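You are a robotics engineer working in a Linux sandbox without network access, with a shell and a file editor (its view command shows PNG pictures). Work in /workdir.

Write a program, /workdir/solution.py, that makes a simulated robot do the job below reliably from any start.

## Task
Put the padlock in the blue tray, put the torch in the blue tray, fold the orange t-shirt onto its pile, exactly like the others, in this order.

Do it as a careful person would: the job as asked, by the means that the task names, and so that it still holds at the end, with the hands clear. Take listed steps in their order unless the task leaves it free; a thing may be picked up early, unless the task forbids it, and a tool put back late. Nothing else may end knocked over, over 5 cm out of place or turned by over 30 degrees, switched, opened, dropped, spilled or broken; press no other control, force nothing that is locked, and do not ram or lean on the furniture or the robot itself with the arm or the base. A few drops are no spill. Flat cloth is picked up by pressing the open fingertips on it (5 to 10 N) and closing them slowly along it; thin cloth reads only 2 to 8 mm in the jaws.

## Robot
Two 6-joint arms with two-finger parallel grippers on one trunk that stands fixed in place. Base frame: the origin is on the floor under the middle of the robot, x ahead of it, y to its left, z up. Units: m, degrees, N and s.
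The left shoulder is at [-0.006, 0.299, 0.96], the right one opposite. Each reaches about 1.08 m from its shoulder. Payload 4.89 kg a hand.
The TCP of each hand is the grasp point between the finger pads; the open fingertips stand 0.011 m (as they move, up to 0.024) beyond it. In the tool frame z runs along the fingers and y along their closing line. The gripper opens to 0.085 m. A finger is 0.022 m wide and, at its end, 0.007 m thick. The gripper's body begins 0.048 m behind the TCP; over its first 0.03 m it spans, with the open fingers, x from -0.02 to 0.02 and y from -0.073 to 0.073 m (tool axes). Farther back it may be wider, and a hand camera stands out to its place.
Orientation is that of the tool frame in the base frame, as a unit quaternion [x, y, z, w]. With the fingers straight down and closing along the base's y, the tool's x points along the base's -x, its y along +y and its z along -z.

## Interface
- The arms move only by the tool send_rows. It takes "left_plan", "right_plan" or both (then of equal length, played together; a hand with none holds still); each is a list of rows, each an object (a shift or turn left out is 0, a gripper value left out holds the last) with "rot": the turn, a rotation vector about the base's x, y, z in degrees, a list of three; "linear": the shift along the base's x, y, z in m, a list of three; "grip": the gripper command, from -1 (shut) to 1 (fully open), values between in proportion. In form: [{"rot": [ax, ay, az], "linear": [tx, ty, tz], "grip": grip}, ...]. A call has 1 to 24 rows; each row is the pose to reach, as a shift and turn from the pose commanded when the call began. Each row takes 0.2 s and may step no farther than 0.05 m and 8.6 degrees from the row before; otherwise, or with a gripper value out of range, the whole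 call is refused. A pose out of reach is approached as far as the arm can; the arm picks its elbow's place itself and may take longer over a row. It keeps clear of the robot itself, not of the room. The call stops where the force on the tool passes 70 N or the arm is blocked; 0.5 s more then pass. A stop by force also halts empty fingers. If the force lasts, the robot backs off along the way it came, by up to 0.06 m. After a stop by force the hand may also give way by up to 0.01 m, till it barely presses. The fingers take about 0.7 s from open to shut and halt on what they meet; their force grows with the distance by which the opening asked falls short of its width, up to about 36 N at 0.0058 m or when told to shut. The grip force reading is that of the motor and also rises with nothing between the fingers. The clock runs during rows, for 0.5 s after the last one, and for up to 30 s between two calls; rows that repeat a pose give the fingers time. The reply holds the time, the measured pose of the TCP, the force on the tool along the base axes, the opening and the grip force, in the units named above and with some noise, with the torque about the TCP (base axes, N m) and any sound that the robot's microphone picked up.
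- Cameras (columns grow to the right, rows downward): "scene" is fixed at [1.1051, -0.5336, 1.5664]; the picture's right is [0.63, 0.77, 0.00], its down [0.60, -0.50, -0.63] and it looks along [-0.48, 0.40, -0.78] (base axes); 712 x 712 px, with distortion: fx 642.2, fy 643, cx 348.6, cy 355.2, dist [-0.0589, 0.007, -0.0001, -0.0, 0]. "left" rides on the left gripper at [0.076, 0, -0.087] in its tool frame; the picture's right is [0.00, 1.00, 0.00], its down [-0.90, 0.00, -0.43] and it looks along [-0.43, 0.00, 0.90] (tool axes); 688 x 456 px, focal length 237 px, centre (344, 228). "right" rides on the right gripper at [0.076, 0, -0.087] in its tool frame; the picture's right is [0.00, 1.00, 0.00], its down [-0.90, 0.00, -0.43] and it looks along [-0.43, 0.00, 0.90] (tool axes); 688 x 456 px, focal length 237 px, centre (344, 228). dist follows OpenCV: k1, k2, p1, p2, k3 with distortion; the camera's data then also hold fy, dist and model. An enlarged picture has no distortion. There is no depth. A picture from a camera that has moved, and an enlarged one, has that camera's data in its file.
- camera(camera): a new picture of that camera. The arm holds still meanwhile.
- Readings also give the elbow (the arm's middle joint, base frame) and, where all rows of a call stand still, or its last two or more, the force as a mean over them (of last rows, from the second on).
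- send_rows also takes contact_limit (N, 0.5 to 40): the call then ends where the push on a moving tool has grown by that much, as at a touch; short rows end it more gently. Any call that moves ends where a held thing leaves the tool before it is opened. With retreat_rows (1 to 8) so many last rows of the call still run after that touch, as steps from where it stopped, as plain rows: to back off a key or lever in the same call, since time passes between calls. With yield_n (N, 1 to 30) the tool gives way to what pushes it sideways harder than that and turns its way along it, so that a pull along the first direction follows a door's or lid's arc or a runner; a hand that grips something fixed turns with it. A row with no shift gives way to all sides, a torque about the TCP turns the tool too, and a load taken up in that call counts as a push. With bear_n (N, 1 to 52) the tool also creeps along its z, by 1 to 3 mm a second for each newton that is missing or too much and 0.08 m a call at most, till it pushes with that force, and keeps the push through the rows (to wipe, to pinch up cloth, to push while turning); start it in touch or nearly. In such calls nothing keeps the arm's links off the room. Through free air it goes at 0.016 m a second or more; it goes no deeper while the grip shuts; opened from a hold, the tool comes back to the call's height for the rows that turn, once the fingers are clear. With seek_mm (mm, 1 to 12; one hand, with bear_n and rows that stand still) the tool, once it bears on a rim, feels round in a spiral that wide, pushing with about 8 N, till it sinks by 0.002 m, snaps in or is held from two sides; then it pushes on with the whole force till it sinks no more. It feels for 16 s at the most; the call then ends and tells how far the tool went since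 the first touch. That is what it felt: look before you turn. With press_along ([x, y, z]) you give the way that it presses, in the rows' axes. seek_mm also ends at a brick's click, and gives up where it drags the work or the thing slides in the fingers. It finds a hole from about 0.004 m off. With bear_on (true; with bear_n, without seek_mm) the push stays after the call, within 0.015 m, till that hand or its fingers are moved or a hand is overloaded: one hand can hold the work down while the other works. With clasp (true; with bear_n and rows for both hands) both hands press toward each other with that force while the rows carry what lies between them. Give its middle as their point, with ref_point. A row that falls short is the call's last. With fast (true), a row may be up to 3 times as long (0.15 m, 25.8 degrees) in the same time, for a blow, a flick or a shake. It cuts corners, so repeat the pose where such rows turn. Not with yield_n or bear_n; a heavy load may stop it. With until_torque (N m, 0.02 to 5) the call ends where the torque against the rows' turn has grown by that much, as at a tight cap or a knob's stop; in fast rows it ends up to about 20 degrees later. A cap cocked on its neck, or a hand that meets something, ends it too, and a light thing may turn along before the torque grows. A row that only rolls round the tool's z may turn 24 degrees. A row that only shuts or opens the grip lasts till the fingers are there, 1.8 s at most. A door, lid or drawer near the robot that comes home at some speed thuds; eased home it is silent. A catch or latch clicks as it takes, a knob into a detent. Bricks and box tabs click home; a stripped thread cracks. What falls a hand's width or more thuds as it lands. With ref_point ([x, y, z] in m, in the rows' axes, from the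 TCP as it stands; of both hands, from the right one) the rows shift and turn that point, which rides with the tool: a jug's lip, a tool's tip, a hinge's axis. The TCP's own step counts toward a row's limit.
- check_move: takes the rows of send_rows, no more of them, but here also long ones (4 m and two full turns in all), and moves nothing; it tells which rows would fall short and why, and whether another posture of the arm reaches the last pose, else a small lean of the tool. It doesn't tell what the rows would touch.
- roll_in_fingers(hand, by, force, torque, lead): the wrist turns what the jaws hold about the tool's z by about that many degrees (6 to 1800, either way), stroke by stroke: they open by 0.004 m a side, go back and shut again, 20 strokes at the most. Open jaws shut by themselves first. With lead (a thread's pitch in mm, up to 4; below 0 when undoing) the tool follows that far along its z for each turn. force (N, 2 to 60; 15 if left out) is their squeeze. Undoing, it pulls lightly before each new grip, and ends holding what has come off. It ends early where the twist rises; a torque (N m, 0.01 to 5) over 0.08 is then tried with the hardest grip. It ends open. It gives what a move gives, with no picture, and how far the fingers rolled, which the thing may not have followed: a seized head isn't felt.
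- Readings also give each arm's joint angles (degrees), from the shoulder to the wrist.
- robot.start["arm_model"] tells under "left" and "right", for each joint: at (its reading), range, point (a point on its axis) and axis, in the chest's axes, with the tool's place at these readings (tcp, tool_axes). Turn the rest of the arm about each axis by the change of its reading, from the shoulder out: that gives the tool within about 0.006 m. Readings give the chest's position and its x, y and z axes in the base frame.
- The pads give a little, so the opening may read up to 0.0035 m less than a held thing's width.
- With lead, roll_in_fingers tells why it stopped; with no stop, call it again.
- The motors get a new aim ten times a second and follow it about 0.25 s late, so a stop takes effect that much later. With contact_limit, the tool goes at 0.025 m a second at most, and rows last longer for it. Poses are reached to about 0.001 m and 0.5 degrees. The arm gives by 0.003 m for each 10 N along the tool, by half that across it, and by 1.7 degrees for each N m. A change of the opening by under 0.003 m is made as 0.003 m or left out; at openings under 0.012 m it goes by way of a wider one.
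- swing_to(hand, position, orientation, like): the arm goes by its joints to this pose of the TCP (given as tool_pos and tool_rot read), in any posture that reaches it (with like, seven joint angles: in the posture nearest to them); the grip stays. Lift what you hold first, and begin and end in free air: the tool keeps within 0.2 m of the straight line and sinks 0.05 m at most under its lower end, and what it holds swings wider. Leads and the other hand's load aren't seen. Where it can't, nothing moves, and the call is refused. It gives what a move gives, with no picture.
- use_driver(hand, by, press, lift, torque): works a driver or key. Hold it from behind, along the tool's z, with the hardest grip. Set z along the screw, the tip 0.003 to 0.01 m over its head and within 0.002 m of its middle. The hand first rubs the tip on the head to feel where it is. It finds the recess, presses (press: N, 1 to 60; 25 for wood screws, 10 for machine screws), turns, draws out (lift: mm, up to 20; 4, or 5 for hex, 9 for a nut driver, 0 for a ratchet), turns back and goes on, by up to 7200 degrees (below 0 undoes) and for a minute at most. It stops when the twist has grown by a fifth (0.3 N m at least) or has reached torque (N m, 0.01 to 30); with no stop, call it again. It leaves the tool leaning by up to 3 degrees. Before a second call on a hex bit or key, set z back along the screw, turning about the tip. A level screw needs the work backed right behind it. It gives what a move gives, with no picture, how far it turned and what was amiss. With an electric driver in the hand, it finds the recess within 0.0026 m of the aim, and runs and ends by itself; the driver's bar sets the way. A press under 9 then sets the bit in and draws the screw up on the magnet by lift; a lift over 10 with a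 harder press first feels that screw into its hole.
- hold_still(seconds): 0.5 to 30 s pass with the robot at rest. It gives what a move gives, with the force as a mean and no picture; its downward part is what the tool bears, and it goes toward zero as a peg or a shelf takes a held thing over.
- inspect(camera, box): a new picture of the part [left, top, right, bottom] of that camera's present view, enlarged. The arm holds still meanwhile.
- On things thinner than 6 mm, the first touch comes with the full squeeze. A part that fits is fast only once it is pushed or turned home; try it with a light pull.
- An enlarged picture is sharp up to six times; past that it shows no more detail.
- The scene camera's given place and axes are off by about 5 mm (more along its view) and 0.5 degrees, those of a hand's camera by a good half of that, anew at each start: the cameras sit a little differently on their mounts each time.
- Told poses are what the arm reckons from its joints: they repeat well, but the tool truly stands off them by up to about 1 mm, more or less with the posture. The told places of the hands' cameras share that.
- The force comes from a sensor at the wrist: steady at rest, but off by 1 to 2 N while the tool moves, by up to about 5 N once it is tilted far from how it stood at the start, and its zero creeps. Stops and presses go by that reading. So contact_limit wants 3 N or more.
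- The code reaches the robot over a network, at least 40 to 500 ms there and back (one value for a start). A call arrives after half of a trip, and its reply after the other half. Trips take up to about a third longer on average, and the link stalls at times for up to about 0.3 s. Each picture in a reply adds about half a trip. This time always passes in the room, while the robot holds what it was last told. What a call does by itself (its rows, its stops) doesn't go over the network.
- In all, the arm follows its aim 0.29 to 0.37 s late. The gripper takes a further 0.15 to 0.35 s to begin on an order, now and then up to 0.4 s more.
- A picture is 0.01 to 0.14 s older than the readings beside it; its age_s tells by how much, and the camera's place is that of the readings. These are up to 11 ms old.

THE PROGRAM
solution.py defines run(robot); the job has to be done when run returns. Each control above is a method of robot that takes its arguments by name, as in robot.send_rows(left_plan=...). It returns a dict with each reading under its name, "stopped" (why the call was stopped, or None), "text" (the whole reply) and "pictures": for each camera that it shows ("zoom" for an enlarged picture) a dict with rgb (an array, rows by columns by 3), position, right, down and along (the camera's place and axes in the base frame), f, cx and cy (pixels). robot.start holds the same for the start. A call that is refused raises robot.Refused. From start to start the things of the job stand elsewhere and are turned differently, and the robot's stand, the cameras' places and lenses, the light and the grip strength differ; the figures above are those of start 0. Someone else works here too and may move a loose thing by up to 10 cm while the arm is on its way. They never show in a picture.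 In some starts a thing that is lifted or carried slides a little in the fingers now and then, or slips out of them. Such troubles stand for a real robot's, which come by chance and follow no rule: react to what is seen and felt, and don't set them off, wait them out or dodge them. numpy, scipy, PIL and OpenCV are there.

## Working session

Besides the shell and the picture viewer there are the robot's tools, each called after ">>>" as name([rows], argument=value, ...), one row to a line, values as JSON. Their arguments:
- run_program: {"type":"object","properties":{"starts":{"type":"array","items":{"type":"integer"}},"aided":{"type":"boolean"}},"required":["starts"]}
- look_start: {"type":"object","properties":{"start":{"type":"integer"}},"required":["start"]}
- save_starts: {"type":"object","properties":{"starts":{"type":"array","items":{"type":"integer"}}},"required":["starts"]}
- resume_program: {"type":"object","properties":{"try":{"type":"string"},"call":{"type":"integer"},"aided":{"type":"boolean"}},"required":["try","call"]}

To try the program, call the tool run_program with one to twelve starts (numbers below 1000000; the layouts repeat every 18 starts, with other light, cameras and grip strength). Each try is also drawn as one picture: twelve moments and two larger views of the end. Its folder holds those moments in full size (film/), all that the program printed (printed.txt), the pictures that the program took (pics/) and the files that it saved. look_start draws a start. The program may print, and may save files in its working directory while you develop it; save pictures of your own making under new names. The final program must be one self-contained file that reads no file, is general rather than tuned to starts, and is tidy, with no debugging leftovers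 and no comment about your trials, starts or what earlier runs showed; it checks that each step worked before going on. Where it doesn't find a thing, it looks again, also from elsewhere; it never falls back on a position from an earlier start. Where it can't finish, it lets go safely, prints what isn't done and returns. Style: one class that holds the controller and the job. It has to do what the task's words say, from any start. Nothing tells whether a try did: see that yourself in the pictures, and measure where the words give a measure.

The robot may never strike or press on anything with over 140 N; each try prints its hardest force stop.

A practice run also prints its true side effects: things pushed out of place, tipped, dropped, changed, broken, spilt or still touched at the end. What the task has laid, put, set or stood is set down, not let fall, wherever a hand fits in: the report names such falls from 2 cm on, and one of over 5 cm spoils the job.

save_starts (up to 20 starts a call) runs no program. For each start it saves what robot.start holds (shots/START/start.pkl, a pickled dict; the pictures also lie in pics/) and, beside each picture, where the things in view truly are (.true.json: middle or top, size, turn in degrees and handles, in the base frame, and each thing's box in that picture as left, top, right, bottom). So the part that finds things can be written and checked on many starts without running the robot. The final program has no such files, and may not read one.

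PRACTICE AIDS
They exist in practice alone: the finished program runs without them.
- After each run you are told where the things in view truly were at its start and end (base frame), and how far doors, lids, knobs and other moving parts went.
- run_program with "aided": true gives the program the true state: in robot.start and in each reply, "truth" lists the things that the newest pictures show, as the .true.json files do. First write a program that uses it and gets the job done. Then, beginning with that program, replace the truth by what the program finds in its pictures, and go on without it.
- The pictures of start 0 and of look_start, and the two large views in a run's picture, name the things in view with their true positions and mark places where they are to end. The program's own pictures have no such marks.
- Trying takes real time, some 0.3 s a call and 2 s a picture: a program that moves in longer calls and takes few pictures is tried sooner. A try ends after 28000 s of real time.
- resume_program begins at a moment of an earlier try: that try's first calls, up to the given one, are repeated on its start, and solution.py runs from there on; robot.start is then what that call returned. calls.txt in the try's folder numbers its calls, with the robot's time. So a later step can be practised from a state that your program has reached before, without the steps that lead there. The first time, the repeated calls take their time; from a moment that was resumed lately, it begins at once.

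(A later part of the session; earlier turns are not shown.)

```bash
cd /workdir; sed -n 332,760p core.py
```

```text
    view = plan_view(picture, low, high, cell, TABLE + size["height"] - 0.0015)
    top = find_torch_top(view) if name == "torch" else None
    if top:
        return top
    masks = [shrunk(grown(colour_mask(view, name, darkness), 0.003 / cell), 0.003 / cell)
             for darkness in ((0.55, 0.44, 0.35, 0.28) if name == "torch" else (None,))]
    best, least = None, 0.025 if name == "torch" else 0.05
    for mask in masks:
        for piece in pieces(view, mask, 0.3 * size["width"] * size["length"]):
            box = rectangle(piece["outline"])
            misfit = (abs(box["length"] - max(size["length"], size["width"]))
                      + abs(box["width"] - min(size["length"], size["width"])))
            inside = np.all(box["middle"] > view["low"] + 0.03) and np.all(box["middle"] < np.array(high) - 0.03)
            solid = mask[piece["mask"]].mean() > 0.6 and view["seen"][grown(piece["mask"], 2)].all()
            if misfit < least and inside and solid:
                best, least = box, misfit
    if best is not None and name == "padlock":
        red = channels(view)[0]
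        edges = np.hypot(cv2.Sobel(red, -1, 1, 0), cv2.Sobel(red, -1, 0, 1)) * ~grown(masks[0], 0.003 / cell)
        best["yaw"] = max((best["yaw"] + turn for turn in (0, 90, 180, 270)), key=lambda yaw: np.percentile(edges[
            patch(view, best["middle"] + 0.036 * toward(yaw)[:2], yaw, 0.022, 0.034)], 60))
    return best


def find_pile(picture, low, high, cell, yaws=range(-90, 90, 5), height=PILE_HEIGHT):
    """The folded pile: the place where a rectangle of its size covers smooth cloth and has bare table round it."""
    view = plan_view(picture, low, high, cell, TABLE + height)
    cloth = colour_mask(view, "cloth")
    shade = np.log(channels(view)[0] + 10)
    rough = cv2.blur(np.abs(shade - cv2.blur(shade, (5, 5))) * shrunk(cloth, 3), (5, 5)) > 0.02
    inner = np.where(cloth, np.where(rough, -0.5, 1), -1).astype(np.float32) * view["seen"]
    outer = (view["seen"] & ~cloth).astype(np.float32)
    reach = int(0.27 / cell)
    inner, outer = (cv2.copyMakeBorder(votes, *[reach] * 4, cv2.BORDER_CONSTANT) for votes in (inner, outer))
    steps = np.arange(-reach, reach + 1) * cell
    stencil = dict(zip("xy", np.meshgrid(steps, steps, indexing="ij")))
    best = (0.7 * PILE_LENGTH * PILE_WIDTH / cell ** 2, None)
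    for yaw in yaws:
        body = patch(stencil, (0, 0), yaw, PILE_LENGTH, PILE_WIDTH)
        rim = patch(stencil, (0, 0), yaw, PILE_LENGTH + 0.06, PILE_WIDTH + 0.06) & ~body
        score = (cv2.matchTemplate(inner, body.astype(np.float32), cv2.TM_CCORR)
                 + cv2.matchTemplate(outer, rim.astype(np.float32), cv2.TM_CCORR) / 2)
        index = np.unravel_index(np.argmax(score), score.shape)
        if score[index] > best[0]:
            best = (score[index], dict(middle=view["low"] + np.array(index) * cell, yaw=float(yaw),
                                       length=PILE_LENGTH, width=PILE_WIDTH))
    return best[1]


def corners(box):
    along, across = toward(box["yaw"])[:2] * box["length"] / 2, toward(box["yaw"] + 90)[:2] * box["width"] / 2
    return box["middle"] + np.array([along + across, along - across, -along - across, -along + across])


def find_near_edge(views):
    """The x of the table's edge on the robot's side: the nearest long straight step in brightness."""
    steps = []
    for view in views:
        grey = np.log(channels(view)[1] + 8)
        step = np.zeros_like(grey)
        step[2:-2] = np.clip(grey[4:] - grey[:-4], -0.15, 0.15)
        steps.append(np.where(shrunk(view["seen"], 3), step, 0))
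    profile = np.abs(np.hstack(steps).sum(axis=1))
    xs = views[0]["x"][:, 0]
    profile[xs > 0.72] = 0
    profile = ndimage.uniform_filter1d(profile, 3)
    return float(xs[np.argmax(profile)])


def find_left_end(picture, edge, tray):
    """The y at which the table ends beyond the tray."""
    y = tray["middle"][1]
    view = plan_view(picture, (edge + 0.03, y + 0.1), (edge + 0.45, y + 0.75), 0.0025)
    grey = np.log(channels(view)[1] + 8)
    step = np.zeros_like(grey)
    step[:, 2:-2] = np.clip(grey[:, 4:] - grey[:, :-4], -0.15, 0.15)
    profile = np.abs((step * shrunk(view["seen"], 3)).mean(axis=0))
    return float(view["y"][0, np.argmax(profile > 0.6 * profile.max())])


def trace(line, spacing):
    """Evenly spaced points along a polyline."""
    lengths = np.concatenate([[0], np.cumsum(np.linalg.norm(np.diff(line, axis=0), axis=1))])
    steps = np.arange(spacing / 2, lengths[-1], spacing)
    return np.column_stack([np.interp(steps, lengths, line[:, axis]) for axis in (0, 1)])


def lookup(view, values, points):
    cells = np.rint((points - view["low"]) / view["cell"]).astype(int)
    return values[np.clip(cells[..., 0], 0, values.shape[0] - 1), np.clip(cells[..., 1], 0, values.shape[1] - 1)]


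def placed(frame, along, across=0.0):
    """The point at these offsets from a frame's origin."""
    return frame["middle"] + along * toward(frame["yaw"])[:2] + across * toward(frame["yaw"] + 90)[:2]


def extreme(outline, direction):
    return outline[np.argmax(outline @ np.asarray(direction, float)[:2])]


def nearest_on(outline, spot):
    return outline[np.argmin(np.linalg.norm(outline - spot, axis=1))]


def find_neck(view, expected, spread=40):
    """Where the outline fits the back neckline with its two peaks: its middle, the heading it opens to, the misfit."""
    shape = trace(np.vstack([HALF_NECK[:0:-1] * (1, -1), HALF_NECK]), 0.007)
    tangents = np.gradient(shape, axis=0)
    normals = tangents[:, ::-1] * (1, -1) / np.linalg.norm(tangents, axis=1, keepdims=True)
    probes = np.stack([shape + 0.005 * normals, shape - 0.005 * normals])
    mask = view["shirt"]["mask"]
    distance = (ndimage.distance_transform_edt(~mask) - ndimage.distance_transform_edt(mask)) * view["cell"]
    distance[~view["known"]] = np.nan

    def best_of(anchors, yaws):
        axes = np.array([[toward(yaw)[:2], toward(yaw + 90)[:2]] for yaw in yaws])
        values = lookup(view, distance, anchors[:, None, None, None] + probes @ axes[:, None])
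        misses = (np.abs(values[:, :, 0] - 0.006) + np.abs(values[:, :, 1] + 0.006)) / 2
        misfit = np.nan_to_num(np.minimum(misses, 0.01), nan=0.007).mean(axis=2)
        anchor, turn = np.unravel_index(np.argmin(misfit), misfit.shape)
        return dict(middle=anchors[anchor], yaw=float(yaws[turn]), misfit=float(misfit[anchor, turn]))

    rough = best_of(view["shirt"]["outline"][::2], expected + np.arange(-spread, spread + 1, 4))
    shifts = np.mgrid[-3:4, -3:4].reshape(2, -1).T * 0.0015
    return best_of(rough["middle"] + shifts, rough["yaw"] + np.arange(-3, 4))


def on_shirt(neck, down, across=0.0):
    """The point of the shirt that lies this far down from the neck's peaks and across from its middle."""
    return placed(neck, NECK_DEPTH - down, across)


def find_collar(picture, guess, reach, z):
    """The neck's frame near a guess, by the dark seam of the front collar, with that seam's contrast."""
    cell, size = 0.0015, 80
    view = plan_view(picture, guess["middle"] - reach - size * cell, guess["middle"] + reach + size * cell, cell, z)
    shade = np.log(view["rgb"][..., 0] + np.float32(10))
    dips = np.clip(cv2.GaussianBlur(shade, (0, 0), 3.5) - cv2.GaussianBlur(shade, (0, 0), 0.8), -0.035, 0.035)
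    angles = np.radians(np.linspace(-72, 72, 120))[:, None]
    seam = placed(dict(guess, middle=0), 0.02 - 0.103 * np.cos(angles), 0.087 * np.sin(angles))
    stencil = np.zeros((2 * size + 1, 2 * size + 1), np.float32)
    np.add.at(stencil, tuple(np.rint(seam / cell).astype(int).T + size), 1 / len(seam))
    score = cv2.matchTemplate(dips * shrunk(colour_mask(view, "cloth"), 4), stencil, cv2.TM_CCORR)
    index = np.unravel_index(np.argmax(score), score.shape)
    return dict(middle=view["low"] + (np.array(index) + size) * cell, yaw=guess["yaw"], contrast=float(score[index]))


def covers(view, neck, top, bottom, width):
    """Whether the shirt fills this stretch down from its neck, as far as that can be seen."""
    body = patch(view, on_shirt(neck, (top + bottom) / 2), neck["yaw"], bottom - top, width) & view["known"]
    return body.any() and view["shirt"]["mask"][body].mean() > 0.98


def find_front(view):
    """The neck's frame if the seam of the front collar shows at the shirt's right end, else None."""
    mask = view["shirt"]["mask"]
    points = np.column_stack([view["x"][mask], view["y"][mask]])
    guess = np.array([points[:, 0].mean(), points[:, 1].min() + 0.03])
    neck = max((find_collar(view["pictures"]["right"], dict(middle=guess, yaw=yaw), 0.1, TABLE + 0.005)
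                for yaw in (-105, -95, -85)), key=lambda neck: neck["contrast"])
    for _ in range(2):
        lower = np.abs(in_frame(neck, points)[:, 0] + 0.48) < 0.14
        if lower.any():
            neck["yaw"] = heading(neck["middle"] - points[lower].mean(axis=0))
    return neck if neck["contrast"] > COLLAR_IS_PLAIN else None


def lies_flat(view, neck, slack):
    """Whether the body lies spread out below this neck, with no more than slack lost in wrinkles or flaps."""
    outline = view["shirt"]["outline"]
    tops, bottoms = ends_of(outline, neck, (-0.15, 0.15))
    lost = SHIRT_LENGTH - shoulder_drop(0.15) - (bottoms - tops) - (0, TUCK / 2)
    return (lost.max() < slack and side_of(outline, neck, 1, [-0.11])[0] > 0.29 - 1.5 * slack
            and covers(view, neck, 0.08, 0.63, 0.41))


def find_corners(view, leg=0.036):
    """The outline's sharp convex corners, each with the points that follow it along either side."""
    outline = view["shirt"]["outline"]
    ring = trace(ndimage.gaussian_filter1d(np.vstack([outline, outline[:1]]), 1.5, axis=0, mode="wrap"), 0.003)
    reach = int(leg / 0.003)
    arriving, leaving = ring - np.roll(ring, reach, 0), np.roll(ring, -reach, 0) - ring
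    turn = wrap(heading(leaving.T) - heading(arriving.T))
    turn *= np.sign(turn.sum())
    sharpest = (turn == ndimage.maximum_filter1d(turn, 2 * reach, mode="wrap")) & (turn > 50)
    return [dict(tip=ring[index], turn=turn[index], sides=(np.roll(ring, -index, 0), np.roll(ring, -index - 1, 0)[::-1]))
            for index in np.flatnonzero(sharpest & lookup(view, view["known"], ring))]


def find_hem_corner(view, ends, neck):
    """A free corner of the hem, and which of the ends its straight edge runs to; (None, None) if there is none."""
    all_corners = [corner for corner in find_corners(view) if neck is None or gap(corner["tip"], neck["middle"]) > 0.12]
    found = [(np.inf, None, None)]
    for corner in all_corners:
        name = min(ends, key=lambda end: gap(ends[end], corner["tip"]))
        line = ends[name] - corner["tip"]
        on_cuff = any(gap(side[index], other["tip"]) < 0.002 and gap(corner["tip"], other["tip"]) > 0.0028 * index
                      for other in all_corners for side in corner["sides"] for index in range(30, min(62, len(side))))
        if on_cuff or not (0.26 < np.linalg.norm(line) < 0.54 and 55 < corner["turn"] < 125):
            continue
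        for side in corner["sides"]:
            leg = side[:66] - corner["tip"]
            swerve = abs(wrap(heading(leg[-1]) - heading(line)))
            if swerve < 20 and np.abs(leg @ toward(heading(leg[-1]) + 90)[:2]).max() < 0.015:
                found.append((swerve + abs(corner["turn"] - 90) / 2, corner["tip"], name))
    return min(found, key=lambda entry: entry[0])[1:]


def near_corner(outline, neck, down, across, rise):
    """The outline's corner about this place of the shirt, on the side nearer to the robot, or None."""
    side = -np.sign(toward(neck["yaw"] + 90)[0])
    near = np.linalg.norm(outline - on_shirt(neck, down, side * across), axis=1) < 0.18
    return extreme(outline[near], side * toward(neck["yaw"] + 90) + rise * toward(neck["yaw"])) if near.any() else None


def face_up(view, neck):
    return find_collar(view["pictures"]["right"], neck, 0.025, TABLE + 0.005)["contrast"] > COLLAR_SHOWS


def inward_at(view, spot, radius=0.06):
    """The direction in which the cloth lies from a point of its outline."""
    near = view["shirt"]["mask"] & (np.hypot(view["x"] - spot[0], view["y"] - spot[1]) < radius)
    return unit([view["x"][near].mean() - spot[0], view["y"][near].mean() - spot[1]])


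def in_frame(frame, points):
    return (points - frame["middle"]) @ np.array([toward(frame["yaw"])[:2], toward(frame["yaw"] + 90)[:2]]).T


def side_of(outline, frame, side, stations):
    """How far the outline reaches to this side of a frame's axis, at these stations along it."""
    along, across = in_frame(frame, outline).T
    near = np.abs(along - np.asarray(stations)[:, None]) < 0.008
    return side * np.where(near, side * across, -np.inf).max(axis=1)


def ends_of(outline, neck, stations):
    """How far down from the neck's peaks the outline begins and ends, at these stations across the shirt."""
    return [NECK_DEPTH + side_of(outline, dict(neck, yaw=neck["yaw"] + 90), side, stations) for side in (-1, 1)]


def shoulder_drop(across):
    """How far down from the neck's peaks the shoulder lies at this distance from the middle."""
    return np.interp(np.abs(across), (0.089, 0.208), (0.016, 0.058))


class Job:
    def __init__(self, robot):
        self.robot = robot
        self.now = robot.start
        self.overview = []
        self.tray = self.pile = self.homes = None
        self.edge = self.end = None
        self.low = self.high = self.centre = None
        self.loaded = False
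        self.turns = 0

    # ------------------------------------------------------------ moving

    def position(self, hand):
        return np.array(self.now[hand + "_tool_pos"])

    def rotation(self, hand):
        return Rot.from_quat(self.now[hand + "_tool_rot"])

    def opening(self, hand):
        return self.now[hand + "_gripper_width"]

    def send(self, **plan):
        try:
            self.now = self.robot.send_rows(**plan)
        except self.robot.Refused as refusal:
            raise Setback(f"a move was refused ({refusal})") from refusal
        return self.now["stopped"]

    def move(self, step=0.048, rest=0, **ways):
        """Goes through waypoints (position, rotation, opening); None keeps a value. Returns why it stopped."""
        options = {key: ways.pop(key) for key in list(ways) if key not in HANDS}
        ways = {hand: way if isinstance(way, list) else [way] for hand, way in ways.items()}
        turn = 8.2
        if step > 0.05:
            options["fast"] = True
            turn = min(22.0, 200 * step)
        poses = {hand: [(self.position(hand), self.rotation(hand), None)] for hand in ways}
        for index in range(max(map(len, ways.values()))):
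            legs, count = {}, 1
            for hand, way in ways.items():
                position, rotation, opening = (*(way[index] if index < len(way) else ()), None, None, None)[:3]
                start, facing = poses[hand][-1][:2]
                position = start if position is None else np.array(position, float)
                first, last = attitude(hand, start, facing), attitude(hand, position, facing if rotation is None else rotation)
                probe = from_attitude(np.linspace(first, last, 9))
                legs[hand] = (start, position, first, last, opening)
                count = max(count, int(np.ceil(np.linalg.norm(position - start) / step)),
                            int(np.ceil(8 * np.degrees((probe[1:] * probe[:-1].inv()).magnitude().max()) / turn)))
            for hand, (start, position, first, last, opening) in legs.items():
                poses[hand] += [(start + (position - start) * share, from_attitude(first + (last - first) * share), opening)
                                for share in np.arange(1, count + 1) / count]
        return self.play({hand: way[1:] + [(*way[-1][:2], None)] * rest for hand, way in poses.items()}, options)

    def play(self, poses, options):
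        total = len(next(iter(poses.values())))
        origin = {hand: (self.position(hand), self.rotation(hand)) for hand in poses}
        for first in range(0, total, 24):
            plan = {}
            for hand in poses:
                start, facing = origin[hand]
                rows = plan[hand + "_plan"] = []
                for position, rotation, opening in poses[hand][first:first + 24]:
                    rows.append({"linear": (position - start).tolist(),
                                 "rot": (rotation * facing.inv()).as_rotvec(degrees=True).tolist()})
                    if opening is not None:
                        rows[-1]["grip"] = float(np.clip(2 * opening / OPEN - 1, -1, 1))
                    origin[hand] = (position, rotation)
            if self.send(**plan, **options):
                break
        return self.now["stopped"]

    def travel(self, **goals):
        return self.move(0.1, **goals)

    def twist(self, hand):
        return attitude(hand, self.position(hand), self.rotation(hand))[2]

    def grip(self, hand, opening):
        return self.move(**{hand: (None, None, opening)})

    # ------------------------------------------------------------ looking

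    def picture(self, camera):
        picture = dict(self.robot.camera(camera=camera)["pictures"][camera])
        if camera in HANDS:
            clear = np.ones(picture["rgb"].shape[:2], np.uint8)
            if self.opening(camera) > OPEN - 0.006:
                mirrored = np.array([clear.shape[1], 0]) + FINGER_OUTLINE * (-1, 1)
                cv2.fillPoly(clear, [FINGER_OUTLINE], 0)
                cv2.fillPoly(clear, [mirrored], 0)
            else:
                clear[232:] = 0
            picture["clear"] = clear
        return picture

    def viewpoint(self, hand, spot, height, yaw=0.0):
        """A pose that holds the hand's camera as nearly as it can straight over the spot."""
        away = unit(at(spot, 0) - at(shoulder(hand), 0))
        for back in np.arange(0, 0.7, 0.02):
            camera = at(spot, TABLE + height) - back * away
            slant = np.degrees(np.arctan2(back * away @ toward(yaw), height))
            for extra in (-8, -3):
                rotation = turned(yaw, slant + extra)
                position = camera - rotation.apply([0.076, 0, -0.087])
                if reachable(hand, position, rotation, 18):
                    return position, rotation, OPEN
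        raise Setback("no place to look from")

    def park(self, hand):
        return np.array([0.5, 0.55 * SIDE[hand], 1.2]), turned(0, 10), OPEN

    def survey(self):
        """Finds the table's edges, the tray and the pile from above."""
        self.travel(**{hand: (np.array([0.6, y, 1.33]), turned(0, 8), OPEN)
                       for hand, y in (("left", 0.3), ("right", -0.5))})
        self.overview = pictures = [self.picture(hand) for hand in HANDS]
        self.edge = find_near_edge([plan_view(picture, (0.36, y - 0.4), (0.76, y + 0.4), 0.0025)
                                    for picture, y in zip(pictures, (0.1, -0.4))])
        self.pile = self.search(lambda picture, low, high, _: find_pile(picture, (low[0], -1.25), high, 0.005), pictures[::-1])
        self.tray = self.search(find_tray, pictures)
        if self.pile is None or self.tray is None:
            raise Setback("the tray or the pile is not to be seen")
        self.end = find_left_end(pictures[0], self.edge, self.tray)

    # ------------------------------------------------------------ padlock and torch

    def search(self, finder, pictures=()):
        """Runs a finder over the table on the given pictures, then on new ones from other places."""
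        low, high = (self.edge - 0.02, -1.1), (self.edge + 0.6, 0.95)
        for picture in pictures:
            found = finder(picture, low, high, 0.002)
            if found:
                return found
        for hand, y in (("left", 0.3), ("left", 0.6), ("left", 0.0), ("right", -0.3), ("right", -0.7)):
            self.travel(**{hand: self.viewpoint(hand, (self.edge + 0.2, y), 0.45), OTHER[hand]: self.park(OTHER[hand])})
            found = finder(self.picture(hand), low, high, 0.002) or finder(self.picture("scene"), low, high, 0.002)
            if found:
                return found
        return None

    def look_closely(self, hand, finder, rough, height):
        """Looks from straight above, again while the thing is not under the camera."""
        for _ in range(3):
            self.travel(**{hand: self.viewpoint(hand, rough["middle"], height)})
            found = finder(self.picture(hand), rough["middle"] - 0.22, rough["middle"] + 0.22, 0.001)
            if found is None:
                raise Setback("lost sight of it")
            if gap(found["middle"], rough["middle"]) < 0.03:
                break
            rough = found
        return found

    def carry_plan(self, hand, hold, end):
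        """The tool's rotations for taking a thing and for setting it down level at this end of the tray, or None."""
        least, plan, yaw = np.inf, None, self.tray["yaw"] + hold["lies"]
        for lean, take, put in itertools.product((0, 8, -8, 16, -16, 24, -24, 32, -32), (0, 180), (0, 180)):
            poses = [(at(place, TABLE + rise), turned(angle, lean)) for rise in (0.02, 0.12)
                     for place, angle in ((hold["middle"], hold["yaw"] + take), (self.tray_spot(end), yaw + put))]
            if all(reachable(hand, *pose, 20) for pose in poses):
                cost = 8 * abs(lean) + sum(abs(joints(hand, *pose)[5]) for pose in poses) / 8
                if cost < least:
                    least, plan = cost, (poses[0][1], poses[1][1])
        return plan

    def beyond_tray(self, name, thing):
        """How far a thing stands out over the tray's inside, along the tray and across it."""
        size = THINGS[name]
        footprint = dict(middle=placed(thing, size["overhang"]), yaw=thing["yaw"],
                         length=size["length"] + 2 * size["overhang"] - 0.01, width=size["width"] - 0.012)
        points = in_frame(self.tray, corners(footprint))
        return (points - np.clip(points, -TRAY_INSIDE / 2, TRAY_INSIDE / 2)).sum(axis=0) / 2

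    def nudge(self, hand, thing, excess):
        """Sweeps a thing that leans on the tray's rim into the tray with the fingertips."""
        outward = unit(placed(self.tray, *excess) - self.tray["middle"])
        rim = placed(self.tray, *np.where(excess == 0, in_frame(self.tray, placed(thing, 0.01)), np.sign(excess) * TRAY_INSIDE / 2))
        poses = [pinch_pose(hand, rim + out * outward, heading(outward), 0.025, 0, TABLE + TRAY_RIM + 0.002)
                 for out in (0.055, -0.008)]
        self.travel(**{hand: (poses[0][0] + 0.05 * UP, poses[0][1], 0.025)})
        self.move(**{hand: poses[0]}, contact_limit=6)
        self.move(**{hand: poses[1]}, contact_limit=8)
```

```bash
cd /workdir; sed -n 760,1180p core.py
```

```text
        self.move(**{hand: poses[1]}, contact_limit=8)
        self.move(**{hand: (self.position(hand) + 0.08 * UP,)})

    def tray_spot(self, end):
        along = toward(90 + wrap(self.tray["yaw"] - 90, 180))[:2]
        return self.tray["middle"] + 0.033 * end * along

    def put_in_tray(self, name, end, count):
        def finder(picture, low, high, cell):
            return find_thing(picture, name, low, high, cell)

        pictures, choice = () if count else self.overview, count % 3 == 2
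        thing, tray = self.search(finder, pictures), self.search(find_tray, pictures)
        if thing is None or tray is None:
            raise Setback(f"the {name} or the tray is not to be seen")
        self.tray = tray
        hand = "left" if self.carry_plan("left", self.holds(name, thing)[choice], end) else "right"
        if self.position(OTHER[hand])[1] * SIDE[hand] > -0.4:
            self.travel(**{OTHER[hand]: self.park(OTHER[hand])})
        self.tray = self.look_closely(hand, find_tray, tray, 0.3)
        thing = self.look_closely(hand, finder, thing, 0.24)
        excess = self.beyond_tray(name, thing)
        if np.abs(excess).max() < 0.002:
            return
        if np.all(np.abs(in_frame(self.tray, thing["middle"])) < TRAY_INSIDE / 2 + 0.01):
            self.nudge(hand, thing, excess)
            raise Setback(f"the {name} leaned on the tray's rim")
        hold = self.holds(name, thing)[choice]
        take, put = self.carry_plan(hand, hold, end) or (None, None)
        if take is None:
            raise Setback(f"the {name} is out of reach")
        self.pick_up(hand, hold, take, finder, thing["middle"])
        self.set_down(hand, hold, end, put, (put * take.inv()).apply(toward(hold["yaw"]))[:2])
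        self.travel(**{hand: self.viewpoint(hand, self.tray["middle"], 0.3)})
        picture = self.picture(hand)
        self.tray = refit_tray(picture, self.tray) or self.tray
        thing = finder(picture, self.tray["middle"] - 0.2, self.tray["middle"] + 0.2, 0.001)
        if thing is None or np.abs(self.beyond_tray(name, thing)).max() > 0.002:
            raise Setback(f"the {name} is not in the tray")

    def holds(self, name, thing):
        """The holds on a thing's sides and on its ends; first the one that leaves the fingers clear of the tray."""
        def room(hold):
            fingers = in_frame(self.tray, corners(dict(hold, length=0.022, width=hold["width"] + 0.036)))
            return min(0.008, (np.abs(fingers) - TRAY_INSIDE / 2).max(axis=1).min())

        sides = dict(THINGS[name], name=name, middle=thing["middle"], yaw=thing["yaw"], lies=90)
        ends = dict(sides, middle=placed(thing, sides["overhang"]), yaw=thing["yaw"] + 90, lies=0,
                    width=sides["length"] + 2 * sides["overhang"], overhang=0.0)
        return sorted((sides, ends), key=room, reverse=True)

    def pick_up(self, hand, hold, take, finder, middle):
        """Takes the thing that was seen at middle, if it is still there, and notes how wide it reads in the jaws."""
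        wide, grasp = min(OPEN, hold["width"] + 0.022), grasp_point(hold, hold["middle"], take, TABLE)
        self.travel(**{hand: (grasp + 0.07 * UP, take, OPEN)})
        again = finder(self.picture(hand), middle - 0.15, middle + 0.15, 0.001)
        if again is None or gap(again["middle"], middle) > 0.012:
            raise Setback(f"the {hold['name']} has been moved")
        self.move(**{hand: [(grasp + 0.05 * UP, take, wide), (grasp + 0.036 * UP, take)]}, rest=1)
        touched = self.move(**{hand: (grasp, take)}, contact_limit=6)
        if not touched:
            self.grip(hand, 0)
        if touched or not -0.018 < self.opening(hand) - hold["width"] < 0.007:
            self.move(**{hand: [(None, None, wide), (grasp + 0.1 * UP, take)]})
            raise Setback(f"the {hold['name']} did not come between the jaws")
        hold["width"] = self.opening(hand)
        self.carry(hand, hold, [(grasp + 0.02 * UP, take), (grasp + CARRY * UP, take)])

    def set_down(self, hand, hold, end, put, pointing):
        """Carries the thing just over the tray's rim, checks where the tray is now, and lowers it to a touch."""
        for _ in range(4):
            place = self.tray_spot(end) - hold["overhang"] * pointing
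            goal = grasp_point(hold, place, put, TABLE + TRAY_FLOOR)
            self.carry(hand, hold, (goal + (CARRY - TRAY_FLOOR) * UP, put))
            tray = (refit_tray(self.picture(hand), self.tray)
                    or find_tray(self.picture("scene"), self.tray["middle"] - 0.3, self.tray["middle"] + 0.3, 0.002) or self.tray)
            if gap(tray["middle"], self.tray["middle"]) < 0.008 and abs(wrap(tray["yaw"] - self.tray["yaw"], 180)) < 5:
                break
            twist = Rot.from_euler("z", wrap(tray["yaw"] - self.tray["yaw"], 180), degrees=True)
            put, pointing, self.tray = twist * put, twist.apply(at(pointing, 0))[:2], tray
        self.move(**{hand: (goal - 0.004 * UP, put)}, contact_limit=5)
        if self.opening(hand) > 0.02 and self.position(hand)[2] > goal[2] + 0.018:
            self.move(**{hand: (self.position(hand) + 0.006 * UP,)})
            inward = unit(at(self.tray["middle"] - place, 0))
            self.move(**{hand: (self.position(hand) + 0.012 * inward,)})
            self.move(**{hand: (goal + 0.012 * inward - 0.004 * UP, put)}, contact_limit=5)
        here = self.position(hand)
        self.move(**{hand: [(None, None, hold["width"] + 0.014), (), (here + 0.02 * UP,), (here + 0.1 * UP,)]})

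    def carry(self, hand, hold, way):
        self.move(**{hand: way})
        if self.now["stopped"] or self.opening(hand) < hold["width"] - 0.009:
            if self.opening(hand) > hold["width"] - 0.009:
                self.move(**{hand: (self.position(hand) - CARRY * UP,)}, contact_limit=5)
            self.move(**{hand: [(None, None, hold["width"] + 0.015), (self.position(hand) + 0.1 * UP,)]})
            raise Setback(f"the {hold['name']} slipped out of the jaws")

    # ------------------------------------------------------------ cloth

    def cloth_view(self, *pictures, z=TABLE + 0.005):
        """A plan of the table with the shirt's outline; the pile's place is left out."""
        low, high = (self.edge - 0.1, self.low - 0.3), (self.edge + 0.7, self.high + 0.2)
        view, nearest = None, None
        for picture in pictures:
            part, camera = plan_view(picture, low, high, 0.0025, z), picture["position"]
            raised = camera[:2] + (corners(self.pile) - camera[:2]) * (camera[2] - z) / (camera[2] - TABLE - PILE_HEIGHT)
            hull = cv2.convexHull(((np.vstack([raised, corners(self.pile)]) - low) / 0.0025)[:, ::-1].astype(np.int32))
            part["seen"] &= ~grown(cv2.fillConvexPoly(np.zeros(part["seen"].shape, np.uint8), hull, 1), 7)
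            distance = np.where(part["seen"], np.hypot(part["x"] - camera[0], part["y"] - camera[1]), np.inf)
            if view is None:
                view, nearest = part, distance
            else:
                view["rgb"][distance < nearest] = part["rgb"][distance < nearest]
                view["seen"] |= part["seen"]
        view["seen"] &= view["x"] > self.edge
        view["known"] = shrunk(view["seen"], 4)
        found = pieces(view, grown(shrunk(colour_mask(view, "cloth"), 1), 1), 0.004)
        if not found:
            raise Setback("the shirt is not to be seen")
        view["shirt"] = found[0]
        return view

    def slide_tray(self, shift):
        """Takes the tray by the rim at its left end and slides it over the table."""
        along = toward(90 + wrap(self.tray["yaw"] - 90, 180))
        rim = at(self.tray["middle"], TABLE + TRAY_RIM + 0.011) + 0.083 * along
        goal = rim + at(shift, 0)
        for lean in range(0, 44, 4):
            rotation = turned(heading(along) - 90, lean)
            if all(reachable("left", place + rise * UP, rotation, 20) for place in (rim, goal) for rise in (0, 0.06)):
                break
        else:
            raise Setback("the tray is out of reach")
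        self.travel(left=[(rim + 0.06 * UP, rotation, 0.03), (), ()])
        self.move(left=(rim + 0.025 * UP,))
        if not self.move(left=(rim,), contact_limit=8):
            self.grip("left", 0)
            if 0.001 < self.opening("left") < 0.012:
                self.move(0.03, left=[(goal,), ()])
                self.tray = dict(self.tray, middle=self.tray["middle"] + shift)
        self.move(0.03, left=[(None, None, 0.03), (), (self.position("left") + 0.06 * UP,)])

    def move_tray(self, goal):
        for _ in range(4):
            self.tray = self.look_closely("left", find_tray, self.tray, 0.3)
            if gap(self.tray["middle"], goal) < 0.02:
                return
            self.slide_tray(goal - self.tray["middle"])
        raise Setback("the tray does not slide")

    def look_at_pile(self, guess):
        """Finds the pile near a guess; returns the picture."""
        self.travel(right=self.viewpoint("right", guess["middle"], 0.46, guess["yaw"] + 90), rest=1)
        picture, height = self.picture("right"), PILE_HEIGHT + 0.008 * self.loaded
        low, high = guess["middle"] - 0.34, guess["middle"] + 0.34
        rough = find_pile(picture, low, high, 0.005, guess["yaw"] + np.arange(-45, 46, 5), height)
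        if rough is None:
            raise Setback("the pile is not to be seen")
        self.pile = find_pile(picture, low, high, 0.0025, rough["yaw"] + np.arange(-4, 5), height) or rough
        return picture

    def slide_pile(self, goal):
        """Slides the pile along an arc: by pressing on its top or, once the shirt is on it, with the fingertips on its side."""
        pile, loaded, turn = self.pile, self.loaded, goal["yaw"] - self.pile["yaw"]
        course = heading(goal["middle"] - pile["middle"]) - pile["yaw"] - turn / 2
        length = gap(goal["middle"], pile["middle"]) / np.sinc(turn / 360)
        turn = np.clip(turn, -125 * length, 125 * length)
        slant = wrap(course, 90)
        if loaded and abs(slant) > 28:
            length *= np.cos(np.radians(slant)) / np.cos(np.radians(28))
            course, slant = course - slant + 28 * np.sign(slant), 28 * np.sign(slant)
        side = pile["yaw"] + course - slant
        contact = -0.045 * np.radians(turn) / length * toward(course + 90)[:2]
        twist = heading(at(pile["middle"] + goal["middle"], 0) / 2 - shoulder("right")) - turn / 2
        if loaded:
            normal, half = toward(course - slant)[:2], np.array([PILE_LENGTH, PILE_WIDTH]) / 2
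            contact -= toward(course)[:2] * (contact @ normal + half @ np.abs(normal)) / np.cos(np.radians(slant))
            contact = np.where(np.abs(normal) > 0.5, contact - 0.02 * normal, np.clip(contact, 0.06 - half, half - 0.06))
            twist += wrap(side - twist, 180)
        shares = np.linspace(0, 1, int(length / 0.035) + 2 if loaded else 9)
        frames = [dict(yaw=pile["yaw"] + share * turn, middle=pile["middle"] + share * length * np.sinc(share * turn / 360)
                       * toward(pile["yaw"] + course + share * turn / 2)[:2]) for share in shares]
        spots = [at(placed(frame, *contact), TABLE + (0.002 if loaded else PILE_HEIGHT)) for frame in frames]
        outward = heading(spots[len(spots) // 2] - shoulder("right")) - turn / 2
        for lean in range(0, 40, 3):
            rotations = [from_attitude([*(lean * toward(outward + swing) + 10 * loaded * toward(side + swing))[:2], twist + swing])
                         for swing in shares * turn]
            way = [(tcp_for(spot, rotation, OPEN) + 0.046 * abs(rotation.apply([0, 1.0, 0])[2]) * UP, rotation)
                   for spot, rotation in zip(spots, rotations)]
            if all(reachable("right", *pose, 16) for pose in way):
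                break
        else:
            raise Setback("the pile is out of reach")
        behind = -0.04 * toward(side) if loaded else 0.006 * UP
        self.travel(right=[(way[0][0] + behind + 0.08 * UP, way[0][1], OPEN), (way[0][0] + behind + 0.02 * UP,), (way[0][0] + behind,)])
        if loaded:
            self.move(0.042, right=way)
        else:
            self.move(right=way[0], bear_n=10, rest=5)
            sunk = (self.position("right") - way[0][0]) * UP
            self.move(0.025, right=[(position + sunk, rotation) for position, rotation in way[1:]], bear_n=10)
        behind = -0.025 * toward(side + turn) if loaded else 0.01 * UP
        here = self.position("right") + behind
        self.travel(right=[(here,), held("right", here + 0.09 * UP, self.twist("right"))])
        return frames[-1]

    def move_pile(self, goal):
        """Slides the pile in stages, with a look after each, till it is near the goal."""
        for _ in range(6):
            offset, turn = goal["middle"] - self.pile["middle"], goal["yaw"] - self.pile["yaw"]
            if np.linalg.norm(offset) < (0.024 if self.loaded else 0.018):
                break
            share = 0.6 if self.loaded and np.linalg.norm(offset) > 0.15 else 1
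            self.look_at_pile(self.slide_pile(dict(middle=self.pile["middle"] + share * offset, yaw=self.pile["yaw"] + share * turn)))

    def make_room(self):
        """Slides the tray and the pile apart as far as the spread shirt needs."""
        self.look_at_pile(self.pile)
        self.homes = self.homes or dict(tray=self.tray, pile=self.pile)
        ys = corners(self.tray)[:, 1]
        shift = min(max(0.5, corners(self.homes["pile"])[:, 1].max() + 0.95) - ys.min(), self.end - 0.02 - ys.max())
        if shift > 0.03:
            self.move_tray(self.tray["middle"] + (0, shift))
        self.high = corners(self.tray)[:, 1].min()
        lack = max(0.9 - self.high, 0.35) + corners(self.homes["pile"])[:, 1].max()
        self.move_pile(dict(self.homes["pile"], middle=self.homes["pile"]["middle"] - (0, lack + 0.02 if lack > 0.02 else 0)))
        self.low = corners(self.pile)[:, 1].max()
        self.centre = min(max(0.08 * (self.edge > 0.57), self.low + 0.44), self.high - 0.41)

    def holds_cloth(self, hand):
        return 0.0008 < self.opening(hand) < 0.02

    def haul(self, holding, step=0.075, **ways):
        """Moves with cloth in these hands."""
        if self.move(step, **ways) or not all(map(self.holds_cloth, holding)):
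            raise Setback("the shirt slipped out of the jaws")

    def pinch(self, **grasps):
        """Presses the open fingertips on the cloth at these poses and shuts them."""
        rise = tip_length(0) - tip_length(PINCH)
        self.travel(**{hand: [(position + 0.05 * UP, rotation, PINCH), (position + 0.02 * UP,), (position + 0.005 * UP,),
                              (position,), (), (position + rise * UP, None, 0), (), (), (), ()]
                       for hand, (position, rotation) in grasps.items()})
        if not all(map(self.holds_cloth, grasps)):
            raise Setback("a pinch missed the shirt")

    def tip_grasp(self, hand, view, tip, prefer=0.0):
        """The pose for pinching a point of the outline, just inside it."""
        inward = inward_at(view, tip)
        return pinch_pose(hand, tip + 0.022 * inward, heading(inward), PINCH, prefer)

    def within_reach(self, view, hand):
        """The points of the shirt's outline that this hand can pinch on the table."""
        outline = view["shirt"]["outline"]
        return outline[(outline[:, 0] > self.edge + 0.025) & (np.linalg.norm(outline - shoulder(hand)[:2], axis=1) < 1.03)]

    def take_heap(self, pictures):
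        """Takes the shirt with the right hand by the top of its heap, if it lies in one."""
        view = self.cloth_view(*pictures, z=TABLE + 0.07)
        mask = view["shirt"]["mask"]
        middle = (view["x"][mask].mean(), view["y"][mask].mean())
        if view["shirt"]["area"] > 0.07 or gap(middle, shoulder("right")) > 1.0:
            return False
        position, rotation = pinch_pose("right", middle, 0, 0.06, floor=TABLE + 0.075)
        self.travel(left=self.park("left"), right=(*above("right", position, rotation), 0.06))
        self.travel(right=[(position + 0.06 * UP, rotation), (position + 0.035 * UP,), (position + 0.015 * UP,),
                           (position,), (position + 0.002 * UP, None, 0), (), (), (), ()])
        return self.holds_cloth("right")

    def take_tip(self, view, tip, hands=HANDS):
        """Pinches a point of the outline with the first of these hands that reaches it; returns that hand."""
        for hand in hands:
            if gap(tip, shoulder(hand)) < 1.01:
                grasp = self.tip_grasp(hand, view, tip)
                self.travel(**{hand: above(hand, *grasp), OTHER[hand]: self.park(OTHER[hand])})
                self.pinch(**{hand: grasp})
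                return hand
        raise Setback("the shirt is out of reach")

    def take_lowest(self, hand, taker, length):
        """Lets the shirt hang from a hand, trails its lowest end on the table and pinches that end with the taker."""
        side, other = SIDE[hand], OTHER[hand]
        x = self.edge + 0.1
        limit = 0.42 - np.sqrt(0.8 ** 2 - (x - 0.06) ** 2)
        top = np.array([x, side * max(side * self.centre - 0.15, limit), 1.56])
        z = TABLE + length - 0.24

        def fits(place):
            return self.low - 0.1 < place[1] < self.high - 0.14 and gap(place, shoulder(hand)) < span(z) - 0.02

        options = [(far, angle) for far in np.arange(0.15, 0.46, 0.02) for angle in range(0, 80, 5)
                   if fits(top + far * toward(side * angle))]
        far, angle = max(options, key=lambda option: option[0] + 0.002 * option[1], default=(0.15, 0))
        direction = toward(side * angle)
        here = self.position(hand)
        way = [here + 0.06 * UP, at(here * 0.3 + top * 0.7, 1.1), top, top,
               at(top + 0.12 * far * direction, TABLE + length + 0.04), at(top + 0.8 * far * direction, z), at(top + far * direction, z)]
        twists = np.interp(range(7), (0, 2), (self.twist(hand), heading(top - shoulder(hand))))
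        away = (np.array([0.55, top[1] - 0.48 * side, 1.15]), turned(40 * side, 10))
        self.haul([hand], 0.085, **{hand: [held(hand, place, twist) for place, twist in zip(way, twists)],
                                    other: [(None, None, OPEN), away, (), (), (), (),
                                            self.viewpoint(other, top - 0.02 * direction, 0.36, 40 * side)]}, rest=1)
        view = self.cloth_view(self.picture(other))
        position, rotation = self.tip_grasp(taker, view, extreme(view["shirt"]["outline"], -direction))
        if taker == hand:
            place = at(np.maximum(way[-1][:2] - 0.06 * direction[:2], (0, self.low + 0.08)), TABLE + 0.09)
            self.travel(**{hand: held(hand, place, self.twist(hand)), other: self.park(other)})
            self.let_go(**{hand: (*above(hand, position, rotation), PINCH)})
        self.pinch(**{taker: (position, rotation)})

    def pair(self, x, z, width, margin=0.0, twists=None):
        """Poses that hold the fingertips side by side, no farther out than each reaches."""
        ys = {hand: self.centre + side * width / 2 for hand, side in SIDE.items()}
        return {hand: tips_at(hand, np.array([min(x, farthest(hand, y, z) - margin), y, z]), twists[hand] if twists else self.twist(hand))
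                for hand, y in ys.items()}

    def haul_pair(self, *pairs, rest=0):
        self.haul(HANDS, rest=rest, **{hand: [pair[hand] for pair in pairs] for hand in HANDS})

    def held_width(self):
        return np.linalg.norm(self.tips("left") - self.tips("right"))

    def stretch(self, left_turn=None):
        """Lifts the shirt between the hands and draws them apart till it is taut; returns the width to hold it at.

        So that the cloth is not wrung, the hands turn with the line between them, or the left by as much as its corner will.
        """
        turn = wrap(90 - heading(self.tips("left") - self.tips("right")))
        twists = {hand: np.clip(self.twist(hand) + turn, -100, 100) for hand in HANDS}
        if left_turn is not None:
            twists["left"] = np.clip(self.twist("left") + left_turn, -100, 140)
        width = min(0.68, self.held_width() - 0.02)
        self.haul_pair(self.raised(0.06), self.pair(self.edge + 0.16, 1.08, width, twists=twists),
                       self.pair(self.edge - 0.01, 1.33, width, twists=twists), rest=1)
        extra = np.array([0, 0.84 - self.held_width(), 0]) / 2
        self.move(**{hand: (self.position(hand) + side * extra,) for hand, side in SIDE.items()}, contact_limit=3)
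        if not all(map(self.holds_cloth, HANDS)):
            raise Setback("the shirt slipped out of the jaws")
        return self.held_width() - 0.02

    def raised(self, rise):
        return {hand: held(hand, self.position(hand) + rise * UP, self.twist(hand)) for hand in HANDS}

    def tips(self, hand):
        return self.position(hand) + tip_length(0) * self.rotation(hand).apply(UP)

    def letting_go(self, hand):
        """Waypoints that open the jaws a little and draw them out of the cloth."""
        along = self.rotation(hand).apply(UP)
        back = self.position(hand) - 0.03 * along + 0.01 * UP
        return [(None, None, 0.035), (back,), (back - 0.06 * along, None, OPEN)]

    def let_go(self, **goals):
        """Lets go of the cloth, parts the hands and takes them to these poses."""
        ways = {hand: self.letting_go(hand) if self.opening(hand) < 0.03 else [(self.position(hand),)] * 3 for hand in goals}
        if abs(self.position("left")[1] - self.position("right")[1]) < 0.25:
            for hand, way in ways.items():
                way.append((way[-1][0] + (-0.03, 0.1 * SIDE[hand], 0.02),))
        self.travel(**{hand: way + [goals[hand]] for hand, way in ways.items()}, rest=1)

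    def look_down(self, y):
        """Lets go with both hands and maps the shirt from above, on either side of y."""
        self.let_go(**{hand: self.viewpoint(hand, (self.edge + 0.25, y + 0.19 * side), 0.48, 90 * side)
                       for hand, side in SIDE.items()})
        pictures = {hand: self.picture(hand) for hand in HANDS}
        return dict(self.cloth_view(*pictures.values()), pictures=pictures)

    def lay_by_ends(self, hand, length, sleeve=False):
        """From any hold to a sleeve in the right hand and the opposite hem corner in the left; lays the shirt so."""
        self.turns = 0
        if not sleeve:
            self.take_lowest(hand, "right", length)
        self.take_lowest("right", "left", 0.72)
        width = self.stretch()
        self.haul_pair(self.pair(self.edge - 0.02, 1.18, width), self.pair(self.edge + 0.49, TABLE + 0.035, width, 0.02), rest=1)

    def take_two(self, view, left, right):
        """Pinches a corner of the hem and another point of the outline and stretches the shirt between them; returns the width to hold it at."""
        self.pinch(left=self.tip_grasp("left", view, left, None),
                   right=self.tip_grasp("right", view, right, wrap(heading(left - right) - 90) - 30))
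        return self.stretch(wrap(-40 - heading(inward_at(view, left))))

    def take_shoulder(self, width):
        """From the hem's corners: trails the shoulders onto the table and takes the left one with the right hand."""
        edge = self.edge
        far = min(edge + 0.45, *(farthest(hand, self.centre + side * width / 2, TABLE + 0.35) for hand, side in SIDE.items()))
        height = 0.825 - (far - edge)
        self.haul_pair(*(self.pair(x, TABLE + rise, width) for x, rise in (
            (edge - 0.05, 0.72), (edge - 0.06, height + 0.05), (far, height), (far, 0.16))))
        aside = held("left", self.position("left") + (-0.02, 0.37 - width / 2, 0.03), self.twist("left"))
        self.haul(["left"], left=[(), (), (), aside], rest=1,
                  right=self.letting_go("right") + [self.viewpoint("right", (edge + 0.2, self.centre), 0.42)])
        view = self.cloth_view(self.picture("right"))
        outline, neck = self.within_reach(view, "right"), find_neck(view, 180, 35)
        if not len(outline):
            raise Setback("the shirt's shoulder is out of reach")
        tip = nearest_on(outline, on_shirt(neck, *BY_NECK)) if neck["misfit"] < 0.004 else extreme(outline, (-1, 0.6))
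        self.pinch(right=self.tip_grasp("right", view, tip, -40))
        return self.stretch(180)

    def lay_by_side(self, width):
        """Draws the shirt, held by one of its sides, over the table's edge; the collar comes down last, without dragging."""
        edge = self.edge
        self.turns += 1
        far = np.clip(farthest("left", self.centre, TABLE) + 0.08, edge + 0.48, edge + 0.52)
        self.haul_pair(*(self.pair(x, TABLE + height, width, margin) for x, height, margin in (
            (edge - 0.06, 0.56, 0), (edge - 0.05, 0.37, 0), (edge + 0.12, 0.26, 0), (far - 0.11, 0.2, 0.12), (far - 0.045, 0.1, 0.055),
            (far, 0.026, 0))), rest=1)

    def lay_again(self, view, collar):
        """Lays the shirt out anew by the best points that its outline shows; False if it shows none.

        Laying it by its near side turns it over. Held by the neck, it comes down with the other sleeve well on the
        table; held by that sleeve, it comes down whole. So the first hold serves for face down, the second for face up.
        """
        outlines = {hand: self.within_reach(view, hand) for hand in HANDS}
        if not all(map(len, outlines.values())):
            return False
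        ends = {hand: extreme(outlines[hand], (1, side)) for hand, side in SIDE.items()}
        neck = find_neck(view, 0, 180)
        if collar and neck["misfit"] > NECK_FITS and abs(wrap(collar["yaw"] + 90)) < 22:
```

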